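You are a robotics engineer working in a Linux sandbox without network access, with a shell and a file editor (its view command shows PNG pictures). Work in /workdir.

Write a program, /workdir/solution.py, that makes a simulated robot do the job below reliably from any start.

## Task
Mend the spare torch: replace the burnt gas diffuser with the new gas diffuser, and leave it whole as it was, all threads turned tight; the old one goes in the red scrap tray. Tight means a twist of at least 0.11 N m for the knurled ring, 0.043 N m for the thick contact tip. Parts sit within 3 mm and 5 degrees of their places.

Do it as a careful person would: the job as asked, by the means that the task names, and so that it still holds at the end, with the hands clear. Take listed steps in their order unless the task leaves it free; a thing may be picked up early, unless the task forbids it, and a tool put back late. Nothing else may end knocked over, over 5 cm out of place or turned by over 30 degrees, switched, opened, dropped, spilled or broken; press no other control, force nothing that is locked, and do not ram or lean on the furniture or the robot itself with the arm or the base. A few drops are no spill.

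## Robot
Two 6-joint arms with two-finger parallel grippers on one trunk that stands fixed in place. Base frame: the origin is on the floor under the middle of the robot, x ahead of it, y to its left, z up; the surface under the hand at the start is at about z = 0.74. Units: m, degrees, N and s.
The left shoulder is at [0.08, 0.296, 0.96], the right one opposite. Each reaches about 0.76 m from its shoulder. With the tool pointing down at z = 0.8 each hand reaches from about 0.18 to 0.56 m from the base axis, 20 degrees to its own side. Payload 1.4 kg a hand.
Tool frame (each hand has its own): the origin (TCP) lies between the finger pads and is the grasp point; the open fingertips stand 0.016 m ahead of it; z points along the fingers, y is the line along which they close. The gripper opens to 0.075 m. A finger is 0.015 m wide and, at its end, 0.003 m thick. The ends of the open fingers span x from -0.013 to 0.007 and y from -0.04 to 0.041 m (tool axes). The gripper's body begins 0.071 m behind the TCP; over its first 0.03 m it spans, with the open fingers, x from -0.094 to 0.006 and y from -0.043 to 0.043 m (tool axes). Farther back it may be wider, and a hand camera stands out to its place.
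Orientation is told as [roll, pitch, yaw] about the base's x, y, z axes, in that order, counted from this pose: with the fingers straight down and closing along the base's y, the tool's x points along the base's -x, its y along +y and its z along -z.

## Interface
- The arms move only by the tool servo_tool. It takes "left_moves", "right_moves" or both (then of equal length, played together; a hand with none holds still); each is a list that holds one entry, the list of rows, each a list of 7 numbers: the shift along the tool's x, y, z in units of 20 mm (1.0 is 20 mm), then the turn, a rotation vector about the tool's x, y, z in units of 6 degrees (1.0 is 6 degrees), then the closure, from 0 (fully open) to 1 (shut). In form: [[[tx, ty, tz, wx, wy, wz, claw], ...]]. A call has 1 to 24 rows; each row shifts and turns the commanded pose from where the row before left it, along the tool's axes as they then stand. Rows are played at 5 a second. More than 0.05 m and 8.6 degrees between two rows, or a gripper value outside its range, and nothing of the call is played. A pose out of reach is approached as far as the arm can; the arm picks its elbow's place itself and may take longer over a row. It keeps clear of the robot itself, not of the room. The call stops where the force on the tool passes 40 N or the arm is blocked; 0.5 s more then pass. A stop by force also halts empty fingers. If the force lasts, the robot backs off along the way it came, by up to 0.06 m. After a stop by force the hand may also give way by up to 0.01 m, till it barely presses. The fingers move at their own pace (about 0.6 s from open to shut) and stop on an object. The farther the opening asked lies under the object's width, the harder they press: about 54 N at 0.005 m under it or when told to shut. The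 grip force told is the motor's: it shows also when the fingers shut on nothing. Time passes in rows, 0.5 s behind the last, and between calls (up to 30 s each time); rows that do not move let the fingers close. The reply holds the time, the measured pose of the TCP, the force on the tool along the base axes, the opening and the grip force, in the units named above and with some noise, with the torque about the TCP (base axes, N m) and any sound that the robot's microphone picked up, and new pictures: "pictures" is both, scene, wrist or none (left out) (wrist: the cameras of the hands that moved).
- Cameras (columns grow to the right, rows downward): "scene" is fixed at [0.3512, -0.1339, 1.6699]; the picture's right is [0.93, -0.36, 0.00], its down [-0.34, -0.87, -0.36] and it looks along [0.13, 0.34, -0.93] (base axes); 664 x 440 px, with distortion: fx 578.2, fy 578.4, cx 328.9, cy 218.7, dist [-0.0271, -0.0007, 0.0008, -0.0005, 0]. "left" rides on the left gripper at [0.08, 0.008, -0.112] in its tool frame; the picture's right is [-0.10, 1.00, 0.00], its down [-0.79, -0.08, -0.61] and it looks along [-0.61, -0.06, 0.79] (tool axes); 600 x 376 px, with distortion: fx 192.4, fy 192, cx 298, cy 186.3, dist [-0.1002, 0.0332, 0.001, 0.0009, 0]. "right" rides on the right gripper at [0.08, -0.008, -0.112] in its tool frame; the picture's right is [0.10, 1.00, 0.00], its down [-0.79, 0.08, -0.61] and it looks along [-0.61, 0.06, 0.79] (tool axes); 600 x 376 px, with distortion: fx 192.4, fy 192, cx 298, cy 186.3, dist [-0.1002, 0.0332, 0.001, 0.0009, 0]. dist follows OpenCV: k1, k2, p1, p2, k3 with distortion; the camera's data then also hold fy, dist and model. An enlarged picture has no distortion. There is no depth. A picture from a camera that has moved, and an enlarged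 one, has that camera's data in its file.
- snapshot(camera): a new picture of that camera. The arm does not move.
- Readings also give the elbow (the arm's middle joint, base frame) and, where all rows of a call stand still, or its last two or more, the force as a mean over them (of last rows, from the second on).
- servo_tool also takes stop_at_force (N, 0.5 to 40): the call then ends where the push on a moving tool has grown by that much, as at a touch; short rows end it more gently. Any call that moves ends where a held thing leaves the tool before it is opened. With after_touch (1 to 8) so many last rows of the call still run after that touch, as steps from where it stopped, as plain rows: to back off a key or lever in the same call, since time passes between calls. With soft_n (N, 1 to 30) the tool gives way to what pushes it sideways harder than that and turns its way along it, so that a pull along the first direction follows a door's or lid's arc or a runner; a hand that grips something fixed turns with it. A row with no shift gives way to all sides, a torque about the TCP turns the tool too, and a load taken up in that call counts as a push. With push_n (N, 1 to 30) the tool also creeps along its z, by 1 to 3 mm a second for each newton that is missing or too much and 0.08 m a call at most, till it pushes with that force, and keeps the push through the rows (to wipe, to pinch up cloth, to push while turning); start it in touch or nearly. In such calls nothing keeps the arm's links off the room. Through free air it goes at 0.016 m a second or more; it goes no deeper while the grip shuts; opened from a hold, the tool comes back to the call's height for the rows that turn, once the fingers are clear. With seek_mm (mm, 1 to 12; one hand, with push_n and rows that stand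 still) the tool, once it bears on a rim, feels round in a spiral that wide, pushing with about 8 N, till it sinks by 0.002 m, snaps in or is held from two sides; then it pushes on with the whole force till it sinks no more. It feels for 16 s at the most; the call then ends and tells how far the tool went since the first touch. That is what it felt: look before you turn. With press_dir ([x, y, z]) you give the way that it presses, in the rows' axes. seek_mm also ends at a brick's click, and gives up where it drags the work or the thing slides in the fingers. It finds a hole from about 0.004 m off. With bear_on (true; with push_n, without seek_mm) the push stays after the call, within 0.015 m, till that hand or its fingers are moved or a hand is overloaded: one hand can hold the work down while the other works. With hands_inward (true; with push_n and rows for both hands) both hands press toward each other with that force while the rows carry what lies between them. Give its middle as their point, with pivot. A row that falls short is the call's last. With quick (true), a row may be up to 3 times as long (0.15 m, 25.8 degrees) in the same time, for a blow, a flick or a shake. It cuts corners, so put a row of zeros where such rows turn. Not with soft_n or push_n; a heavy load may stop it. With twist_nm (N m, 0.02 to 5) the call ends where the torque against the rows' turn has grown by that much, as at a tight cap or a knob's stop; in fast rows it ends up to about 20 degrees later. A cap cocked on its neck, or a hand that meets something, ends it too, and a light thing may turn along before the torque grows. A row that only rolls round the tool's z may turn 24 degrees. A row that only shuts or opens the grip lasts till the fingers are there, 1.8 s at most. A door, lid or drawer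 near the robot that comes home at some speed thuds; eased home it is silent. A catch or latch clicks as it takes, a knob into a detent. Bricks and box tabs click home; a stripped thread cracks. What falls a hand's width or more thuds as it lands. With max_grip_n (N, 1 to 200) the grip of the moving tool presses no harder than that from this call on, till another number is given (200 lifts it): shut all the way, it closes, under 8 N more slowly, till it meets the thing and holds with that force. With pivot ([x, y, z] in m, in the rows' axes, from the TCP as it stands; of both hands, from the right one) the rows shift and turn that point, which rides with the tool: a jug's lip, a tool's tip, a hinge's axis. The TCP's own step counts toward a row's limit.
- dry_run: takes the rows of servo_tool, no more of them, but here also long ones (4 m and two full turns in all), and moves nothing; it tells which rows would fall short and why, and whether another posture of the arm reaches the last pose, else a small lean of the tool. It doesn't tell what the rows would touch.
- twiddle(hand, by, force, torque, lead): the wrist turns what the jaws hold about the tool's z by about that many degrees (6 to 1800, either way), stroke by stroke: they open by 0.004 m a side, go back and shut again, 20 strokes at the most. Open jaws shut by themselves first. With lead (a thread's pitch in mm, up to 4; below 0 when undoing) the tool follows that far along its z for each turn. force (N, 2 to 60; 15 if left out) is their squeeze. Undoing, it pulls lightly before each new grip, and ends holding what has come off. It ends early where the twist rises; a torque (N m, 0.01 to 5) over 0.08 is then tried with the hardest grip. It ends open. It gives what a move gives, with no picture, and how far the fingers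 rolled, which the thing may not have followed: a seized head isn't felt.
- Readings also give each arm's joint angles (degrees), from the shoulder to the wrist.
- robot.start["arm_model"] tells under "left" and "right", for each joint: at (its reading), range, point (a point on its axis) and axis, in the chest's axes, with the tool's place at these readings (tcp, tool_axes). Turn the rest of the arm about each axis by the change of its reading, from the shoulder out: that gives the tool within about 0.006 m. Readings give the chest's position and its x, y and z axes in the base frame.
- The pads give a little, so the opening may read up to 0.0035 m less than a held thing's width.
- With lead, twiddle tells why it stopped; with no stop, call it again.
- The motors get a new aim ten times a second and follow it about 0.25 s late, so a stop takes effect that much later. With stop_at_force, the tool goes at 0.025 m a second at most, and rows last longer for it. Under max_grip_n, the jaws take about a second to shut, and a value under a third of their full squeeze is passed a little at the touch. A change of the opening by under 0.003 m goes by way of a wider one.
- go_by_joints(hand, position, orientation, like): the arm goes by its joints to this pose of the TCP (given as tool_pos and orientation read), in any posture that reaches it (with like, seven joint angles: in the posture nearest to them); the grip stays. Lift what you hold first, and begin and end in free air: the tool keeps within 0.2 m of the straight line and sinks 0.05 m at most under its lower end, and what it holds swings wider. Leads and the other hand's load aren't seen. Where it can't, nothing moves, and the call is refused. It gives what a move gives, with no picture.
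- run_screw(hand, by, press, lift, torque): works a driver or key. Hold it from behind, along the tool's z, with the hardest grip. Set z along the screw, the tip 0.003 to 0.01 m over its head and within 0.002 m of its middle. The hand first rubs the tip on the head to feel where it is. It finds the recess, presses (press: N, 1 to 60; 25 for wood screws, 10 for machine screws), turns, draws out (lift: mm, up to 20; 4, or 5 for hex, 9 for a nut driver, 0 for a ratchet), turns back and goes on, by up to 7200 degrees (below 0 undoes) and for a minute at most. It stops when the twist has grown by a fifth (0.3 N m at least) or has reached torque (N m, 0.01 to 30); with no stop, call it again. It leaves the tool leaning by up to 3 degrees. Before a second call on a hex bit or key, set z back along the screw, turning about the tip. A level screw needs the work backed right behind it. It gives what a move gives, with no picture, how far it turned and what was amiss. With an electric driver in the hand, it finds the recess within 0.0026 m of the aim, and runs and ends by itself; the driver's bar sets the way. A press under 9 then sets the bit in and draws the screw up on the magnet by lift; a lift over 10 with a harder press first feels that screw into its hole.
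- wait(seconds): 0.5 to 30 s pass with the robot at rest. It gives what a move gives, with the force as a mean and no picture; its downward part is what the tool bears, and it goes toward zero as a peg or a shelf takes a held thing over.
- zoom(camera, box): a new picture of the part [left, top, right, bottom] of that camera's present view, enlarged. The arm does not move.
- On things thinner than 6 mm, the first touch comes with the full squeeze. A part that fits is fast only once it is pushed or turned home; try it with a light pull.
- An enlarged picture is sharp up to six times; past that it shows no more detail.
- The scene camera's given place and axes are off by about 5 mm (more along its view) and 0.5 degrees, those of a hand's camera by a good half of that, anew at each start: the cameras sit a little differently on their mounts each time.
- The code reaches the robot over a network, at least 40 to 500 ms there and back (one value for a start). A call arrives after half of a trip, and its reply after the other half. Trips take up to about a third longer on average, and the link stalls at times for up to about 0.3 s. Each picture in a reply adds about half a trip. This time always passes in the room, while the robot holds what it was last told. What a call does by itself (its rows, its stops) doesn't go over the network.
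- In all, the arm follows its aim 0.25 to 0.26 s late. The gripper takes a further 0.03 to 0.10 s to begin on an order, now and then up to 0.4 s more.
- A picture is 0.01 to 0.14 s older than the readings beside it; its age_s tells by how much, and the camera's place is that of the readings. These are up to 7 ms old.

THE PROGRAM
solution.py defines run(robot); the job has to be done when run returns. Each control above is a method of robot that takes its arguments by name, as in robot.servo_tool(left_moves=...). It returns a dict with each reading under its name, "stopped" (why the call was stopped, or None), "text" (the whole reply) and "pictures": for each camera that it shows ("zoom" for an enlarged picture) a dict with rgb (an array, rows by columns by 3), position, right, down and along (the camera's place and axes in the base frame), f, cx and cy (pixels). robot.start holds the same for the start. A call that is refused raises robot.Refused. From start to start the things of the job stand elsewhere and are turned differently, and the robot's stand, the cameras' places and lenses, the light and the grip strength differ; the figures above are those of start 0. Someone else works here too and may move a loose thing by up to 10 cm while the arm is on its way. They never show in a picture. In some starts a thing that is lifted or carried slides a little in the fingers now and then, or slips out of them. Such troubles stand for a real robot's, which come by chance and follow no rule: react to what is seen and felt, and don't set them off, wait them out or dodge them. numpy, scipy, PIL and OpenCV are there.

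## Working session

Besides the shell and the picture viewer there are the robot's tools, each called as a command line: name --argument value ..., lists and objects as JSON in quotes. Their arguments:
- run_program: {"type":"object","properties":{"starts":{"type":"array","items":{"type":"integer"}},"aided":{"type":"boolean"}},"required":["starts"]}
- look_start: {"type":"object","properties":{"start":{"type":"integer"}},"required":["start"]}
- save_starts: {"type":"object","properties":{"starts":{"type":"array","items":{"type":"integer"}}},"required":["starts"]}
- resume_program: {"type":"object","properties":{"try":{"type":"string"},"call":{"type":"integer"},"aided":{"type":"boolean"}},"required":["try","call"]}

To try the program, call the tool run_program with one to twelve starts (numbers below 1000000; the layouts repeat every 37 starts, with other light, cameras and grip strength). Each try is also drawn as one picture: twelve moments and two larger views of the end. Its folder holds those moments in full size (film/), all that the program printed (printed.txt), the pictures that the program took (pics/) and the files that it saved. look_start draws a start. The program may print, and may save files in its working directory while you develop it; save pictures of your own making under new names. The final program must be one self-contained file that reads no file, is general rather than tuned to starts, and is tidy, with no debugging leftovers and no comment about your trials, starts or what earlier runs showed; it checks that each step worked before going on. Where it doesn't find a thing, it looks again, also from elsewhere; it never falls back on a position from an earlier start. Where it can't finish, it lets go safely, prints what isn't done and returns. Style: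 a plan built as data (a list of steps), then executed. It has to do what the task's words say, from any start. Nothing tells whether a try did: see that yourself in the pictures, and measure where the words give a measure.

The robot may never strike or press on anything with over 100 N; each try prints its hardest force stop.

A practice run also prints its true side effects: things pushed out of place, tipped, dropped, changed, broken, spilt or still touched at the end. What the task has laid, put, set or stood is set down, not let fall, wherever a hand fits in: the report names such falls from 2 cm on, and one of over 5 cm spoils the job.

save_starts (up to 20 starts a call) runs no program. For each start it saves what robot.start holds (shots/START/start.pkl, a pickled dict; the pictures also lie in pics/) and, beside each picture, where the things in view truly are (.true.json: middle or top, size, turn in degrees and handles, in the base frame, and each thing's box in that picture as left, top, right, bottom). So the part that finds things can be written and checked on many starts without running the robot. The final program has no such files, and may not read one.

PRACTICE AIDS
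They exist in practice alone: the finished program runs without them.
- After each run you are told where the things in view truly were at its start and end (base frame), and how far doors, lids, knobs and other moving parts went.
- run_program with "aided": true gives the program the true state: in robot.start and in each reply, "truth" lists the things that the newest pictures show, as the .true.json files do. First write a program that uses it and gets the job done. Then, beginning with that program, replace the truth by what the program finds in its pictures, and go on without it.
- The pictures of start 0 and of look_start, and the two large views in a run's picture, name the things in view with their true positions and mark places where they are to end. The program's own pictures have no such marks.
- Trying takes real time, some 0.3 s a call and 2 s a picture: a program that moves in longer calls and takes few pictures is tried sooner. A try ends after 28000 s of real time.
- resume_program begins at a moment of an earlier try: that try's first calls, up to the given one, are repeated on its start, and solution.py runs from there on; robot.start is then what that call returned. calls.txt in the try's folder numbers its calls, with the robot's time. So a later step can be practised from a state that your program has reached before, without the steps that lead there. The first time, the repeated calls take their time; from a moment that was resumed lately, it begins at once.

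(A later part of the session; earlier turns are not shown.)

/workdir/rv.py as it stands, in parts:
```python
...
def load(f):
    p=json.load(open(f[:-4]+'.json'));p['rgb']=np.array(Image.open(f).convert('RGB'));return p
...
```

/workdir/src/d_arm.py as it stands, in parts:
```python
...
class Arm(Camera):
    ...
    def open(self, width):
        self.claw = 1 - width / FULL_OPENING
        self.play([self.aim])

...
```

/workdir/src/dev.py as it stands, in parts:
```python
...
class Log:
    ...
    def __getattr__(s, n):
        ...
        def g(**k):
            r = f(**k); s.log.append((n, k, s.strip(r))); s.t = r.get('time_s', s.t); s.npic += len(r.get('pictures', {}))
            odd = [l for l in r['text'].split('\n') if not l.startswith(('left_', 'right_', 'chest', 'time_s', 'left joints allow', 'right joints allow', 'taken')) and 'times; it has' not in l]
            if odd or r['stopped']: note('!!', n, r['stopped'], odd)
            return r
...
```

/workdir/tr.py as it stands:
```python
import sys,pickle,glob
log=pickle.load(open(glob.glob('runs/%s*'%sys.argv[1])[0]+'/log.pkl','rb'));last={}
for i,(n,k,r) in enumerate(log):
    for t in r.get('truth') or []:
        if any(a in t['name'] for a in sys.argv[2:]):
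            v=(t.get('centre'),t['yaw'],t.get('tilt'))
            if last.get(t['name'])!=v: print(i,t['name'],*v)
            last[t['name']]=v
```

```bash
cd /workdir && ls runs | grep 019 | tr '\n' ' '; ls runs/019_start12; grep -n "TROUBLE\|STEP\|!!" runs/019_start12/dbg.txt | cut -c1-220 | head -40
```

```text
019_start1 019_start10 019_start11 019_start12 019_start2 019_start3 019_start4 019_start40 019_start5 019_start7 019_start8 019_start9 calls.txt
ck_s0.pkl
ck_s1.pkl
ck_s2.pkl
ck_s3.pkl
ck_s4.pkl
ck_s5.pkl
ck_s6.pkl
ck_s7.pkl
dbg.txt
film
film.png
log.pkl
pics
printed.txt
solution.py
views.pkl
2:#0 p0 0s STEP 0 find the torch, the tray and the new diffuser
8:#6 p4 4s STEP 1 pull the nozzle off
25:#33 p13 55s !! servo_tool None ['heard: pop']
36:#49 p19 76s STEP 2 unscrew the contact tip
86:#116 p35 202s STEP 3 stand the contact tip in its holder
101:#133 p42 224s STEP 4 unscrew the knurled ring
141:#186 p55 321s STEP 5 set the knurled ring aside
149:#198 p59 338s STEP 6 put the burnt diffuser in the scrap tray
180:#240 p78 397s STEP 7 slide the new diffuser on
184:#246 p80 407s TROUBLE m(STEM_TOP), [self.main]) File "solution.py", line 1336, in fetch self.take(hand, part, grip, hand.best_turn(part, grip, places[0], self.blocks)[1]) ~~~~~~~~~^^^^^^^^^^^^^^^^^^^^^^^^^^^^^^^^^^^^
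239:#306 p92 530s TROUBLE places[0], self.blocks)[1]) ~~~~~~~~~^^^^^^^^^^^^^^^^^^^^^^^^^^^^^^^^^^^^^^^^^^^^^^^^^^^^^^^^^^^^^^^^^^^^^^^^^ File "solution.py", line 1314, in take hand.approach(place) ~~~~~~~~~~~~~^^^^^^^ Fi
291:#363 p102 652s TROUBLE places[0], self.blocks)[1]) ~~~~~~~~~^^^^^^^^^^^^^^^^^^^^^^^^^^^^^^^^^^^^^^^^^^^^^^^^^^^^^^^^^^^^^^^^^^^^^^^^^ File "solution.py", line 1314, in take hand.approach(place) ~~~~~~~~~~~~~^^^^^^^ F
312:#390 p108 705s !! servo_tool stopped in row 8 (left hand): the force on the tool passed its limit at 40 N (the readings are from after the stop); the commanded pose is now the measured one ['stops so far: 1, the hard
313:#391 p108 706s !! go_by_joints None ['stops so far: 1, the hardest at 40 N']
314:#391 p108 706s TROUBLE ay([*aims, *[aims[-1]] * hold]) ~~~~~~~~~^^^^^^^^^^^^^^^^^^^^^^^^^^^^^ File "solution.py", line 737, in play raise Trouble("a move ended early (%s)" % (reply["stopped"] or "out of reach")) <run
315:#392 p108 710s !! servo_tool None ['stops so far: 1, the hardest at 40 N']
316:#393 p108 712s !! go_by_joints None ['stops so far: 1, the hardest at 40 N']
321:#396 p110 716s !! go_by_joints None ['stops so far: 1, the hardest at 40 N']
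322:#397 p110 717s !! go_by_joints None ['stops so far: 1, the hardest at 40 N']
323:#398 p110 723s !! servo_tool None ['stops so far: 1, the hardest at 40 N']
324:#399 p110 726s !! servo_tool None ['stops so far: 1, the hardest at 40 N']
326:#401 p111 727s !! servo_tool None ['stops so far: 1, the hardest at 40 N']
328:#403 p112 730s !! servo_tool None ['stops so far: 1, the hardest at 40 N']
330:#404 p112 732s !! servo_tool None ['stops so far: 1, the hardest at 40 N']
332:#406 p113 735s !! servo_tool None ['stops so far: 1, the hardest at 40 N']
334:#407 p113 738s !! servo_tool None ['stops so far: 1, the hardest at 40 N']
336:#408 p113 740s !! servo_tool None ['stops so far: 1, the hardest at 40 N']
338:#409 p113 743s !! servo_tool None ['stops so far: 1, the hardest at 40 N']
340:#410 p113 744s !! servo_tool None ['stops so far: 1, the hardest at 40 N']
342:#411 p113 747s !! servo_tool None ['stops so far: 1, the hardest at 40 N']
345:#413 p114 750s !! servo_tool None ['stops so far: 1, the hardest at 40 N']
347:#414 p114 752s !! servo_tool None ['stops so far: 1, the hardest at 40 N']
349:#415 p114 755s !! servo_tool None ['stops so far: 1, the hardest at 40 N']
351:#416 p114 757s !! servo_tool None ['stops so far: 1, the hardest at 40 N']
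353:#417 p114 759s !! servo_tool None ['stops so far: 1, the hardest at 40 N']
355:#418 p114 760s !! servo_tool None ['stops so far: 1, the hardest at 40 N']
358:#420 p115 763s !! servo_tool None ['stops so far: 1, the hardest at 40 N']
360:#421 p115 765s !! servo_tool None ['stops so far: 1, the hardest at 40 N']
362:#422 p115 767s !! servo_tool None ['stops so far: 1, the hardest at 40 N']
364:#423 p115 769s !! servo_tool stopped in row 7 (left hand): the force on the tool passed its limit at 40 N (the readings are from after the stop); the commanded pose is now the measured one ['stops so far: 2, the hard
```

```bash
cd /workdir && sed -i "s/'right joints allow', 'taken'))/'right joints allow', 'taken', 'stops so far'))/" src/dev.py && sed -n 180,240p runs/019_start12/dbg.txt | cut -c1-200; python3 rv.py 019_start12 3 0.55 84 85 86 87 88 89 2>&1 | tail -3
```

```text
#240 p78 397s STEP 7 slide the new diffuser on
#240 p78 397s fetch left new diffuser 10.7 [0. 8. 0.]
#244 p79 405s locate [62 40] [-0.6 1.15 0.19 0.11 0.21 0.08 0.24 -0.73 0.1 ] [-0.53 1.32 -0.13]
#246 p80 407s spot left new diffuser [41.64 -119.19 -0. ] [42.2 -114.1 -0. ] 0.0214 [121.05 94.81 66.08]
#246 p80 407s TROUBLE m(STEM_TOP), [self.main]) File "solution.py", line 1336, in fetch self.take(hand, part, grip, hand.best_turn(part, grip, places[0], self.blocks)[1]) ~~~~~~~~~^^^^^^^^^^^^^^^^^^^^
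#249 p81 413s plate [4.5 3.7 0. ] [-0.15 -0.03 -0.08] [206 110]
#250 p82 413s spot scene new diffuser [41.64 -119.19 -0. ] [41.64 -119.19 -0. ] 0 [187.72 161.41 115.69]
#251 p83 413s spot scene new diffuser [21. 44. 11.8] [7.7 29.92 11.8 ] 0.195 [68.07 61.06 56.08]
#252 p84 413s spot scene new diffuser [79.5 -202. 0. ] [79.02 -203.53 -0. ] 0.823 [184.51 177.55 166.13]
#252 p84 413s tray [-75.78 -204.49 46. 56. 28. 32.47]
#252 p84 413s fetch left new diffuser 8 [0. -0. 0.]
#257 p85 427s locate [48 0] [-0.23 -0.98 0.12 -0.05 -0.04 -0.02 0. 0. 0. ] [-0.15 -0.03 -0.08]
#259 p86 428s spot left new diffuser [79.02 -203.53 -0. ] [78.93 -203.23 0.03] 0.786 [183.21 170.75 148.85]
#260 p86 431s settle [-2.14 3.19 -1.66 0.75 0.92 0.1 ] [-0.22 0.28 0. 2. 0. 0. ] [0.09 -0.26 0.17 -0.85 0.02 -0.08]
#261 p86 434s settle [-0.89 1.26 -0.75 0.29 0.43 0.07] [0. -0.3 1.04 0. 0.24 0. ] [0.07 0.67 0.07 0.09 0.24 0.02]
#262 p86 436s settle [0.77 -0.66 1.84 -0.33 -0.01 0.01] [0. 0. -1.59 1.12 0. 0. ] [-0.02 0.57 -0.38 0.54 -0.09 -0.02]
#263 p86 438s settle [0.63 -0.5 1.07 -0.37 -0.12 0.02] [0. 0. -0.67 0. 0. 0.53] [0.01 0.12 0.3 0.17 0.04 0.05]
#265 p87 441s locate [49 0] [-0.34 0.79 -0.21 0.05 0.02 0.07 0. 0. 0. ] [-0.15 -0.03 -0.08]
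#266 p87 444s settle [-0.03 0.87 -4.02 0.15 0.22 -0.05] [0. 0.54 0. -0.3 0.19 0. ] [-0.06 -0.75 0.31 0.95 -0.39 -0.02]
#267 p87 447s settle [2.25 -1.11 -3.15 -0.14 -0.32 -0.04] [0. 0. 1.24 -2.01 0.22 0. ] [0. -0.65 0.31 0.59 -0.08 -0.01]
#268 p87 448s settle [1.4 -0.88 -2.97 0.05 0.05 -0.05] [0. 0. 1.14 -1.71 0. 0. ] [-0.02 -0.29 -0.26 -0.09 0.1 0.09]
#269 p87 451s settle [-1.49 1.03 -3.52 0.59 0.73 -0.08] [-0.21 0. 0.81 0. -0.83 -1.62] [0.33 0.09 -0.8 0.1 -0.12 0.05]
#270 p87 453s settle [0.5 3.71 -2.81 0.69 0.67 0.46] [-0.37 0. 0.63 0. 0. 0. ] [0.34 -0.04 -0.52 -0.09 -0.1 -0.03]
#271 p87 455s settle [0.47 3.58 -2.67 0.72 0.62 0.45] [0. 0. 0.59 0. 1.16 0.55] [-0.07 -0.17 -0.28 -0.12 0.09 -0.25]
#272 p88 455s locate [50 0] [0.31 -0.53 0.44 -0.09 -0.09 -0.02 0. 0. 0. ] [-0.15 -0.03 -0.08]
#273 p88 458s settle [-1.99 1.1 -3.42 0.26 1.16 0.27] [0. 0.44 0. 0. -0.13 1.57] [0. -0.21 -0.59 0.35 0.59 -0.34]
#274 p88 461s settle [-2.4 0.12 -3.47 0.22 0.95 -0.15] [0.17 0.49 0. 0. 0. 0.91] [-0.25 -0.41 -0.18 0.02 0.19 0.19]
#275 p88 464s settle [-2.75 -0.74 -3.29 0.32 0.72 -0.49] [0. 0.44 0. 0.38 -1.02 -1.23] [-0.01 -0.38 -0.01 -0.5 0.39 0.07]
#276 p88 466s settle [-2.41 0.82 -3.06 0.45 0.8 -0.09] [0. 0. 0.8 0. -0.44 -0.39] [0.03 -0.44 0.09 -0.52 0.42 0.05]
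#277 p88 469s settle [-2. 0.79 -3.07 0.42 0.88 0.01] [0. 0.43 0. 0.37 -0.33 0. ] [-0.02 -0.22 -0.48 0. 0.38 -0.03]
#278 p88 471s settle [-2.09 0.57 -2.94 0.33 0.82 0.01] [0. 0.43 0. 0.37 -0.44 0. ] [-0.03 -0.21 -0.51 0.11 0.33 -0.01]
#279 p89 471s locate [50 0] [-0.03 0.19 -0.15 0.01 0.01 0.05 0. 0. 0. ] [-0.15 -0.03 -0.08]
#280 p89 474s settle [-1.92 0.29 -2.75 0.29 0.69 -0. ] [0. 0.41 0. 0.27 -0.48 0. ] [-0.08 -0.36 -0.01 -0.47 0.59 0.01]
#281 p89 476s settle [-2.69 -0.04 -2.61 0.3 0.77 -0.04] [0. 0. 0.73 0. -0.84 0. ] [-0. -0.29 -0.15 -0.28 0.75 0.02]
#282 p89 478s settle [-2.19 -0.14 -2.49 0.32 0.7 -0.04] [0.24 0. 0.88 -0.42 0. 0.37] [-0.28 -0.27 -0.35 0.04 -0.18 0. ]
#283 p89 480s settle [-1.91 -0.2 -2.46 0.45 0.58 -0.12] [0. 0. 0.75 0. -0.76 -1.07] [0.02 -0.1 -0.48 -0.1 0.61 0.17]
#284 p89 483s settle [-1.65 0.12 -2.29 0.36 0.68 0.14] [0.16 0.44 0. 0. 0. 1.01] [-0.01 -0.08 -0.82 0.4 0.19 -0.06]
#285 p89 485s settle [-1.36 0.67 -2.29 0.4 0.53 -0.08] [0. 0.43 0. 0.31 0. 0. ] [-0.04 -0.6 0.38 -0.53 0.02 -0.01]
#286 p90 485s locate [50 0] [0.2 -0.1 0.14 -0.04 -0.06 0.02 0. 0. 0. ] [-0.15 -0.03 -0.08]
#287 p90 488s settle [-1.56 0.48 -2.34 0.42 0.57 -0.12] [0. 0.42 0. 0.33 -0.36 0. ] [0.01 -0.23 -0.44 0.05 0.18 -0.01]
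#288 p90 491s settle [-1.22 0.7 -2.22 0.42 0.45 -0.09] [0. 0.43 0. 0.29 -0.16 0. ] [0.06 -0.51 0.13 -0.31 0.63 0.05]
#289 p90 493s settle [-1.33 0.24 -2.21 0.25 0.54 -0.14] [0.13 0. 1. -0.55 0. 0. ] [-0.13 -0.27 -0.44 0.31 0.04 0.03]
#290 p90 496s settle [-1.01 -0.04 -2.04 0.22 0.51 -0.14] [0.14 0. 1.02 -0.76 0. 0. ] [-0.21 -0.14 -0.73 0.61 -0.19 0.01]
#291 p90 498s settle [-0.93 -0.19 -1.93 0.26 0.44 -0.14] [0. 0.45 0. 0. -0.49 0. ] [0.06 -0.08 -0.8 0.48 0.16 -0.02]
#292 p90 501s settle [-0.58 0.58 -1.88 0.32 0.33 -0.07] [0. 0.49 0. 0. 0. 0. ] [0.01 -0.48 0.02 -0.06 -0.02 -0. ]
#293 p91 501s locate [50 0] [-0.06 0.1 -0.01 0.02 0.01 -0. 0. 0. 0. ] [-0.15 -0.03 -0.08]
#294 p91 504s settle [-0.53 0.61 -1.88 0.34 0.34 -0.08] [0. 0.47 0. 0. 0. 0. ] [0. -0.27 -0.42 0.21 0. 0. ]
#295 p91 506s settle [-0.64 0.71 -1.83 0.33 0.33 -0.08] [0. 0.44 0. 0.16 0. 0. ] [0.03 -0.35 -0.07 -0.39 -0. -0.07]
#296 p91 509s settle [-0.87 1.07 -1.75 0.36 0.39 -0.05] [0. 0. 0.74 0. 0.14 0. ] [-0.05 -0.66 0.51 -0.72 -0.23 -0.02]
#297 p91 511s settle [-0.68 0.77 -1.9 0.4 0.39 -0.04] [0. 0. 1.03 -0.55 0. 0. ] [-0.04 -0.25 -0.43 0.17 -0.06 0.11]
#298 p91 514s settle [-0.53 0.53 -1.66 0.41 0.35 -0.07] [0. 0. 0.97 -0.61 0. 0. ] [0.05 -0.51 0.15 -0.26 0.03 -0.02]
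#299 p91 516s settle [-0.39 0.61 -1.63 0.44 0.41 -0.05] [0. 0. 1.01 -0.67 0.15 0. ] [-0.1 -0.03 -0.89 0.56 -0.24 0.01]
#300 p92 516s locate [50 0] [0.28 -0.36 0.3 -0.07 -0.08 -0.03 0. 0. 0. ] [-0.15 -0.03 -0.08]
#301 p92 519s settle [-0.66 0.54 -1.65 0.48 0.41 -0.07] [0. 0.47 0. 0.2 0. 0. ] [0.14 -0.2 -0.45 -0.36 0.09 -0.08]
#302 p92 522s settle [-0.86 1.31 -1.67 0.5 0.5 -0.01] [0. 0.42 0. 0.69 0.33 0. ] [0.25 -0.3 -0.08 -0.99 -0.2 0.02]
#303 p92 524s settle [-0.63 2.1 -1.56 0.51 0.56 0.04] [-0.32 0. 1. 0. 0. 0. ] [0.58 -0.89 0.88 -1.4 -0.49 -0.03]
#304 p92 526s settle [0.45 3.07 -1.58 0.66 0.55 0.19] [-0.74 0. 0.99 0. 0. 0. ] [0.54 -0.72 0.55 -1.18 -0.62 0.08]
#305 p92 528s settle [0.48 2.84 -1.6 0.82 0.49 0.19] [0. 0. 1.01 0. 2.23 0. ] [0.22 -0.09 -0.74 -0.18 -1.28 0.02]
#306 p92 530s settle [0.38 2.49 -1.47 0.62 0.62 0.12] [-0.65 0. 0.94 0. 0. 0. ] [0.49 -0.08 -0.72 -0.19 -0.79 -0.03]
#306 p92 530s TROUBLE places[0], self.blocks)[1]) ~~~~~~~~~^^^^^^^^^^^^^^^^^^^^^^^^^^^^^^^^^^^^^^^^^^^^^^^^^^^^^^^^^^^^^^^^^^^^^^^^^ File "solution.py", line 1314, in take hand.approach(place) ~~~~~~~
#309 p93 536s plate [4.5 3.7 0. ] [-0.13 -0.05 -0.06] [206 111]
```

View /workdir/runs/019_start12/film.png

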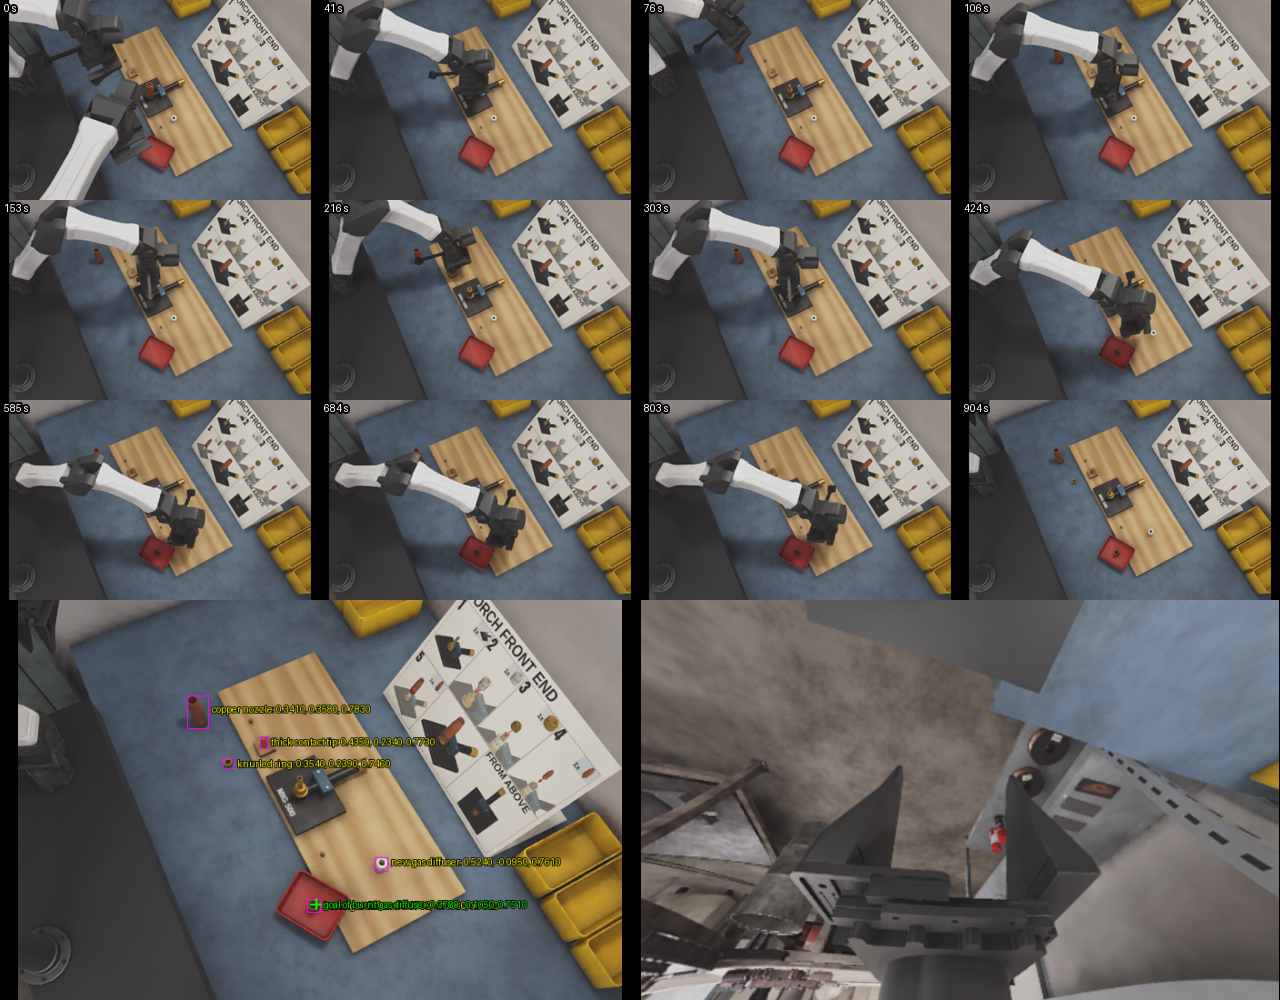

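View /workdir/tmp/m.png

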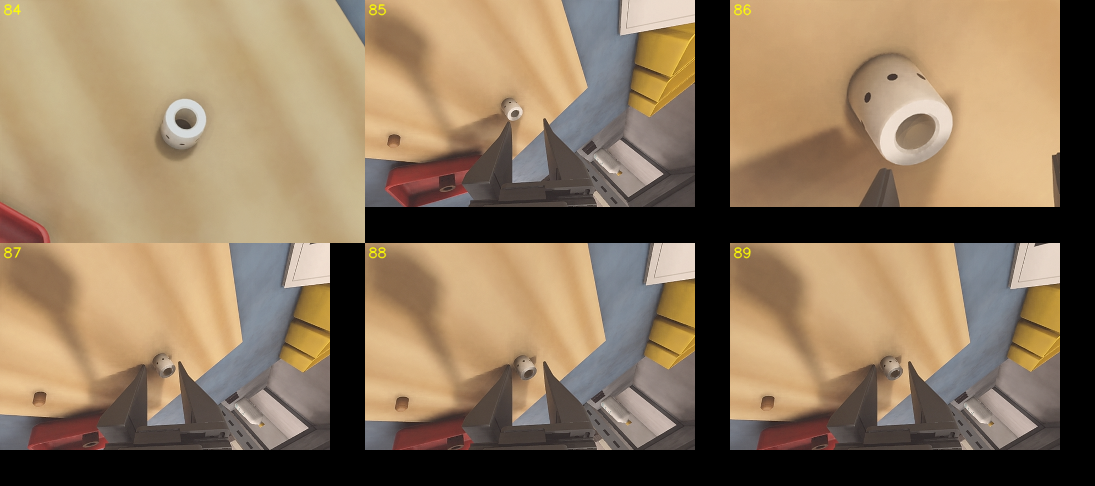

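```bash
cd /workdir && cat rv.py | head -40; python3 - <<'E'
import pickle,numpy as np
np.set_printoptions(precision=3,suppress=True,linewidth=200)
L=pickle.load(open('runs/019_start12/log.pkl','rb'))
for k in (256,259,263,264,266,270,280,290,300,305,389,390):
    n,a,r=L[k]; print(k,n,r['left_tool_pos'],r['left_orientation'],r['left_joint angles'],r['left_contact_force'],r['left_ft_torque'],r['left_gripper_width'])
print(L[0][2]['arm_model']['left']['range'])
E
```

```text
"""offline helpers: views of a run"""
import glob,json,pickle,numpy as np,cv2
from PIL import Image
import lib
from lib import *
def load(f):
    p=json.load(open(f[:-4]+'.json'));p['rgb']=np.array(Image.open(f).convert('RGB'));return p
class Run:
    def __init__(s,name):
        s.dir=sorted(glob.glob('runs/%s*'%name))[0]
        s.files=sorted((f for f in glob.glob(s.dir+'/pics/*.png') if '/000_' not in f),key=lambda f:int(f.split('/')[-1].split('_')[0]))
        s.log=pickle.load(open(s.dir+'/log.pkl','rb'));n=sum(len(r['pictures']) for _,_,r in s.log[1:]);s.files=s.files[len(s.files)-n:]
        s.meta={n:(p,d) for n,p,d in pickle.load(open(s.dir+'/views.pkl','rb'))}
    def view(s,n):
        v=View(load(s.files[n-1]))
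        if n in s.meta: v.pose,v.d=s.meta[n]; v.hand=v.pose@inverse(v.d['mount'])@HAND if 'mount' in v.d else None
        return v
def draw(v,pts=(),sc=1.5,col=(0,255,0),im=None,r=.7):
    if im is None: im=cv2.resize(v.rgb.clip(0,255).astype(np.uint8),None,fx=sc,fy=sc,interpolation=cv2.INTER_CUBIC)
    for p in np.reshape(pts,(-1,2)):
        if abs(p).max()<5000: cv2.circle(im,tuple(int(x) for x in ((p+.5)*sc-.5)*16),int(16*r),col,-1,cv2.LINE_AA,4)
    return im
def sheet(ims,cols,out='tmp/m.png',labels=None):
    h=max(i.shape[0] for i in ims);w=max(i.shape[1] for i in ims);rows=-(-len(ims)//cols)
    M=np.zeros((rows*h,cols*w,3),np.uint8)
    for k,i in enumerate(ims):
        i=np.ascontiguousarray(i)
        if labels: cv2.putText(i,str(labels[k]),(3,14),cv2.FONT_HERSHEY_SIMPLEX,.45,(255,255,0),1,cv2.LINE_AA)
        M[k//cols*h:k//cols*h+i.shape[0],k%cols*w:k%cols*w+i.shape[1]]=i
    Image.fromarray(M).save(out)
def gam(im,g=.7): return (255*(im/255.)**g).astype(np.uint8)
if __name__=='__main__':
    import sys
    R=Run(sys.argv[1]);cols=int(sys.argv[2]);sc=float(sys.argv[3]);ns=[int(a) for a in sys.argv[4:]]
    sheet([gam(draw(R.view(n),sc=sc),.8) for n in ns],cols,labels=ns)
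256 servo_tool [0.5352, -0.0985, 0.7987] [24.3, -12.9, -126.1] [41.4, 70.9, 0.0, 38.1, 45.2, 80.5, -79.8] [-4.1, 2.6, 0.5] [0.05, 0.01, 0.05] 0.0384Traceback (most recent call last):
  File "<stdin>", line 5, in <module>
KeyError: 'left_tool_pos'
```

```bash
cd /workdir && awk '/STEP 6/,/STEP 7/' runs/019_start11/dbg.txt | grep -v "spot scene\|settle" | cut -c1-200 | tail -22; python3 tr.py 019_start11 burnt | tail -8
```

```text
#212 p64 395s STEP 6 put the burnt diffuser in the scrap tray
#215 p65 402s plate [4.5 3.7 0. ] [0.07 0.18 -0.12] [206 115]
#222 p72 402s fetch left burnt diffuser 10.7 [0. 8. 0.]
#226 p73 414s locate [104 72] [-0.12 0.37 0.14 -0.01 -0.07 -0.05 -0.64 0.6 0.01] [0.07 0.18 -0.12]
#228 p74 416s spot left burnt diffuser [-0.57 0.78 53. ] [0.08 0.61 52.98] 0.647 [50.32 38.74 32.79]
#230 p75 420s locate [93 66] [-0.03 0.33 -0.04 -0.01 0.06 0.04 -0. 0.17 -0. ] [-0.57 0.78 -0.12]
#230 p75 420s approached 1 [-0.57 0.78 53. ] [-0.9 0.9 60.4 -26.5 -7.7 0. ] foot [-0.96 0.91 54.36] [0.3 -0. 1.4] 0.01 38.6 0
#233 p76 424s locate [91 66] [0.13 0.22 -0.01 -0.02 0.01 0.07 0.01 -0.02 -0. ] [-0.58 0.95 -0.12]
#233 p76 424s grasped [-1.1 0.8 60.3 -26.5 -7.7 0.1] foot [-0.57 0.78 53. ] [0.2 0.3 -0.1] -0.02 19.3 17.7
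#234 p76 429s slid [-0.57 0.93 109. ] [-1.7 1.4 115.1 -26.4 -7.5 0.1] foot [-1.24 1.47 107.84] [0.4 0.3 -1.9] 0 19.3 17.9
#235 p77 429s locate [110 73] [-0.09 -0.09 0.12 -0.03 0.01 -0.01 0. -0.1 0.01] [-0.57 0.93 -0.12]
#236 p78 429s inspect burnt diffuser [-0.6 0.2 -7.3 -0. 7.7 -0.1] [-0. -0.1 -7.3 -0. 9.1 -0.1] 0.62 [-0.4 -0. -6.9 -0. 8.9 -0.2] 0.609
#239 p79 436s locate [55 0] [-0.46 0.34 -0.06 0.03 0.01 -0.03 -0.01 0.24 -0.01] [-0.56 0.83 -0.11]
#240 p80 436s inspect burnt diffuser [-0. -0.1 -7.3 -0. 9.1 -0.1] [-0. -0.1 -7.2 -0.1 8.9 -0.6] 0.592 [-0.3 -0.1 -6.9 -0.1 8.8 -0.6] 0.593
#240 p80 436s tray [-24.2 -214.6 56. 46. 28. 26.57]
#241 p80 440s slid [-25.91 -213.2 8. ] [-20.8 -217.9 26.1 -47.8 -10.6 0.5] foot [-19.95 -218.88 18.96] [-0.4 0.5 1.6] -0.05 19.3 17.7
#242 p80 442s slid [-25.91 -213.2 12.96] [-22.7 -217.1 25.1 -47.9 -10.2 0.6] foot [-21.93 -218.07 17.91] [1.9 -2.3 0.3] -0.03 19.3 17.8
#246 p81 447s locate [52 0] [-0.7 -0.4 -0.06 -0.04 0.11 -0.06 -0. -0.06 -0. ] [-0.57 1.07 -0.12]
#250 p82 454s locate [48 1] [0.49 0.4 -0.03 0.02 -0.06 0.09 0.01 0.11 0.01] [-0.57 1.01 -0.12]
#250 p82 454s CHECKPOINT s7 call 251
#250 p82 454s STEP 7 slide the new diffuser on
234 burnt gas diffuser [0.45, 0.1, 0.869] -91.0 0
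235 burnt gas diffuser [0.451, 0.1, 0.869] -91.0 0
237 burnt gas diffuser [0.451, 0.1, 0.87] -91.0 0
238 burnt gas diffuser [0.421, -0.11, 0.798] -112.0 1
241 burnt gas diffuser [0.431, -0.12, 0.78] -112.0 3
242 burnt gas diffuser [0.43, -0.118, 0.779] -112.0 3
243 burnt gas diffuser [0.433, -0.122, 0.785] -112.0 4
244 burnt gas diffuser [0.45, -0.134, 0.764] -155.0 90
```

```bash
cd /workdir && for d in runs/019_*; do echo $d $(grep -c wiggled $d/dbg.txt) wiggles $(grep -c settle $d/dbg.txt) settles; grep " tight " $d/dbg.txt | cut -c1-150; done
```

```text
runs/019_start1 0 wiggles 56 settles
#415 p115 642s tight -0.0778 0.06 [0.16, 0.14, 0.23, 0.21, 0.17, 0.11, 0.28, 0.33]
#561 p137 853s tight -0.0111 0.05 [0.04, 0.06, 0.14, 0.07, 0.12, 0.08, 0.16, 0.21]
runs/019_start10 0 wiggles 60 settles
#404 p108 699s tight -0.0333 0.055 [0.09, 0.06, 0.05, 0.07, 0.17, 0.16, 0.2, 0.25]
#547 p130 926s tight -0.00556 0.05 [0.03, 0.02, 0.06, 0.05, 0.06, 0.11, 0.14, 0.16]
runs/019_start11 2 wiggles 71 settles
#416 p115 730s tight -0.0333 0.055 [0.03, 0.07, 0.08, 0.08, 0.13, 0.14, 0.22, 0.29]
#556 p136 950s tight 0.00556 0.05 [0.05, 0.05, 0.07, 0.06, 0.04, 0.07, 0.15, 0.18]
runs/019_start12 0 wiggles 160 settles
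runs/019_start2 1 wiggles 99 settles
#483 p132 895s tight -0.0333 0.055 [0.06, 0.01, 0.05, 0.11, 0.18, 0.19, 0.21, 0.25]
#642 p157 1169s tight 0.0667 0.05 [0.07, 0.08, 0.04, 0.08, 0.12, 0.11, 0.1, 0.18]
runs/019_start3 0 wiggles 65 settles
#412 p111 658s tight -0.0333 0.055 [0.04, 0.06, 0.05, 0.11, 0.14, 0.18, 0.21, 0.28]
#553 p133 855s tight 0.0111 0.04 [0.04, 0.05, 0.04, 0.07, 0.08, 0.11, 0.13, 0.13]
runs/019_start4 2 wiggles 62 settles
#414 p116 618s tight -0.0444 0.055 [0.08, 0.09, 0.04, 0.12, 0.13, 0.19, 0.22, 0.25]
#559 p138 813s tight -0.0167 0.055 [0.09, 0.03, 0.04, 0.12, 0.13, 0.09, 0.17, 0.19]
runs/019_start40 0 wiggles 12 settles
runs/019_start5 0 wiggles 54 settles
#412 p113 620s tight -0.0278 0.055 [0.04, 0.05, 0.03, 0.07, 0.14, 0.13, 0.21, 0.26]
#546 p132 798s tight 0.0278 0.05 [0.04, 0.04, 0.07, 0.1, 0.07, 0.12, 0.14, 0.21]
runs/019_start7 3 wiggles 135 settles
#477 p125 798s tight -0.05 0.06 [0.04, 0.05, 0.05, 0.05, 0.1, 0.21, 0.21, 0.28]
#647 p152 1055s tight 0.00556 0.055 [0.08, 0.11, 0.09, 0.13, 0.14, 0.1, 0.16, 0.17]
runs/019_start8 1 wiggles 112 settles
#546 p152 1084s tight -0.0611 0.05 [0.06, 0.06, 0.04, 0.09, 0.12, 0.19, 0.23, 0.25]
#695 p176 1356s tight -0.0222 0.05 [0.08, 0.04, 0.03, 0.05, 0.08, 0.07, 0.13, 0.16]
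runs/019_start9 0 wiggles 20 settles
```

```bash
cd /workdir && python3 - <<'E'
import pickle,numpy as np,glob,re,json
np.set_printoptions(precision=2,suppress=True,linewidth=200)
F=[]
for d in sorted(glob.glob('runs/019_*')):
    L=pickle.load(open(d+'/log.pkl','rb'))
    f=[]
    for l in open(d+'/dbg.txt'):
        if ' settle ' in l and l.startswith('#'):
            k=int(l.split()[0][1:]);r=L[k][2];s='left' if 'left_moves' in L[k][1] else 'right'
            if s+'_contact_force' in r: f.append(np.linalg.norm(r[s+'_contact_force']))
    print(d[9:],np.percentile(f,[50,90,100]),end='; ')
print()
for s in range(20):
    t=json.load(open(glob.glob('shots/%d/pics/*scene.true.json'%s)[0]))
    t=t if isinstance(t,list) else t.get('things',t)
    g={x['name']:x for x in t}
    if s==0: print(list(g), t[0])
    def P(n):
        x=[v for k,v in g.items() if n in k]
        return np.array(x[0].get('middle',x[0].get('top'))) if x else np.full(3,np.nan)
    o=P('nozzle')
    print(s,o[:2],((P('new gas')-o)[:2]*1e3).round(),((P('tray')-o)[:2]*1e3).round(),end=' | ')
E
```

```text
start1 [1.96 3.3  5.16]; start10 [2.12 4.1  5.85]; start11 [1.85 4.13 5.06]; start12 [ 6.01  8.5  10.96]; start2 [2.5  4.46 6.42]; start3 [1.86 2.83 5.35]; start4 [1.73 3.59 7.63]; start40 [2.   3.19 4.37]; start5 [1.74 4.32 5.33]; start7 [2.63 4.75 6.35]; start8 [2.11 3.85 6.09]; start9 [2.13 3.   4.69]; 
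['new gas diffuser', 'thick contact tip', 'copper nozzle', 'scrap', 'spare torch neck', 'torch parts board', 'red scrap tray'] {'name': 'new gas diffuser', 'centre': [0.417, 0.049, 0.761], 'size': [0.021, 0.021, 0.022], 'yaw': 120.0, 'tilt': 0, 'foot_top_z': [0.75, 0.772], 'box': [319, 300, 332, 316]}Traceback (most recent call last):
  File "<stdin>", line 22, in <module>
IndexError: too many indices for array: array is 0-dimensional, but 1 were indexed
```

```bash
cd /workdir && python3 - <<'E'
import pickle,numpy as np,glob,re,json
np.set_printoptions(precision=2,suppress=True,linewidth=200)
for s in range(20):
    t=json.load(open(glob.glob('shots/%d/pics/*scene.true.json'%s)[0]))
    t=t if isinstance(t,list) else t.get('things',t)
    g={x['name']:x for x in t}
    def P(n):
        x=[v for k,v in g.items() if n in k]
        return np.array(x[0]['centre']) if x and 'centre' in x[0] else np.full(3,np.nan)
    o=P('board')-[.068,0,0]
    print(s,o[:2],((P('new gas')-o)[:2]*1e3).round(),((P('tray')-o)[:2]*1e3).round(),end=' | ')
E
python3 rv.py 019_start12 2 0.8 81 85 >/dev/null
```

```text
0 [0.45 0.2 ] [ -35. -151.] [  68. -143.] | 1 [0.45 0.1 ] [-73. -48.] [   8. -235.] | 2 [0.5  0.05] [  64. -121.] [   8. -235.] | 3 [0.45 0.1 ] [  45. -198.] [ -40. -222.] | 4 [0.5  0.15] [ -12. -207.] [-112. -146.] | 5 [0.45 0.1 ] [  22. -104.] [   8. -235.] | 6 [0.45 0.1 ] [ -87. -146.] [  59. -176.] | 7 [0.5  0.05] [-105. -127.] [  51. -188.] | 8 [0.45 0.1 ] [-112. -140.] [   8. -235.] | 9 [0.45 0.15] [  -9. -100.] [ -51. -210.] | 10 [0.5  0.15] [ -99. -104.] [   8. -235.] | 11 [0.45 0.1 ] [  4. -95.] [ -25. -213.] | 12 [0.45 0.1 ] [  41. -119.] [ -74. -204.] | 13 [0.45 0.1 ] [  45. -200.] [ -36. -221.] | 14 [0.45 0.1 ] [-76. -51.] [ -67. -162.] | 15 [0.5 0.2] [-84.  26.] [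   8. -235.] | 16 [0.45 0.15] [  50. -105.] [ -71. -209.] | 17 [0.5 0.2] [-82. -27.] [  21. -209.] | 18 [0.45 0.1 ] [-105.  -58.] [  11. -191.] | 19 [0.45 0.1 ] [-108. -163.] [   8. -235.] | 
```

View /workdir/tmp/m.png

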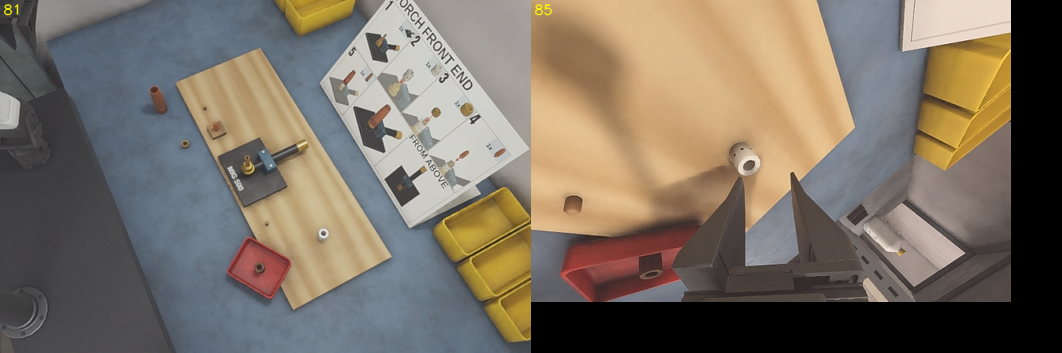

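```bash
cd /workdir && cat > ck.py <<'E'
import pickle,lib,numpy as np,cv2
class U(pickle.Unpickler):
    def persistent_load(s,i): return None if i=='robot' or i[:3]=='jpg' else eval(i[4:],vars(lib))
def load(f): return U(open(f,'rb')).load()
E
python3 - <<'E'
import ck,glob,numpy as np
S=[[] for _ in range(6)]
for f in glob.glob('runs/019_*/ck_s*.pkl'):
    if not f.endswith(('s7.pkl','s13.pkl')): continue
    job,n=ck.load(f)
    for h in job.hands:
        for j,st in enumerate(h.friction.stops): S[j]+=[d*s for a,d,s in st]
for j in range(6): print(j,len(S[j]),np.percentile(S[j],[0,1,10,50,90,99,100]))
E
```

```text
0 791 [-0.56 -0.39 -0.21 -0.04  0.14  0.29  0.39]
1 1138 [-1.42 -0.64 -0.3   0.13  0.71  1.28  1.96]
2 1051 [-3.16 -1.5  -0.5   0.11  0.64  1.42  2.14]
3 1295 [-1.76 -1.   -0.45  0.05  0.53  0.95  1.22]
4 937 [-0.35 -0.23 -0.07  0.16  0.4   0.59  0.64]
5 864 [-0.78 -0.51 -0.28 -0.04  0.21  0.35  0.43]
```

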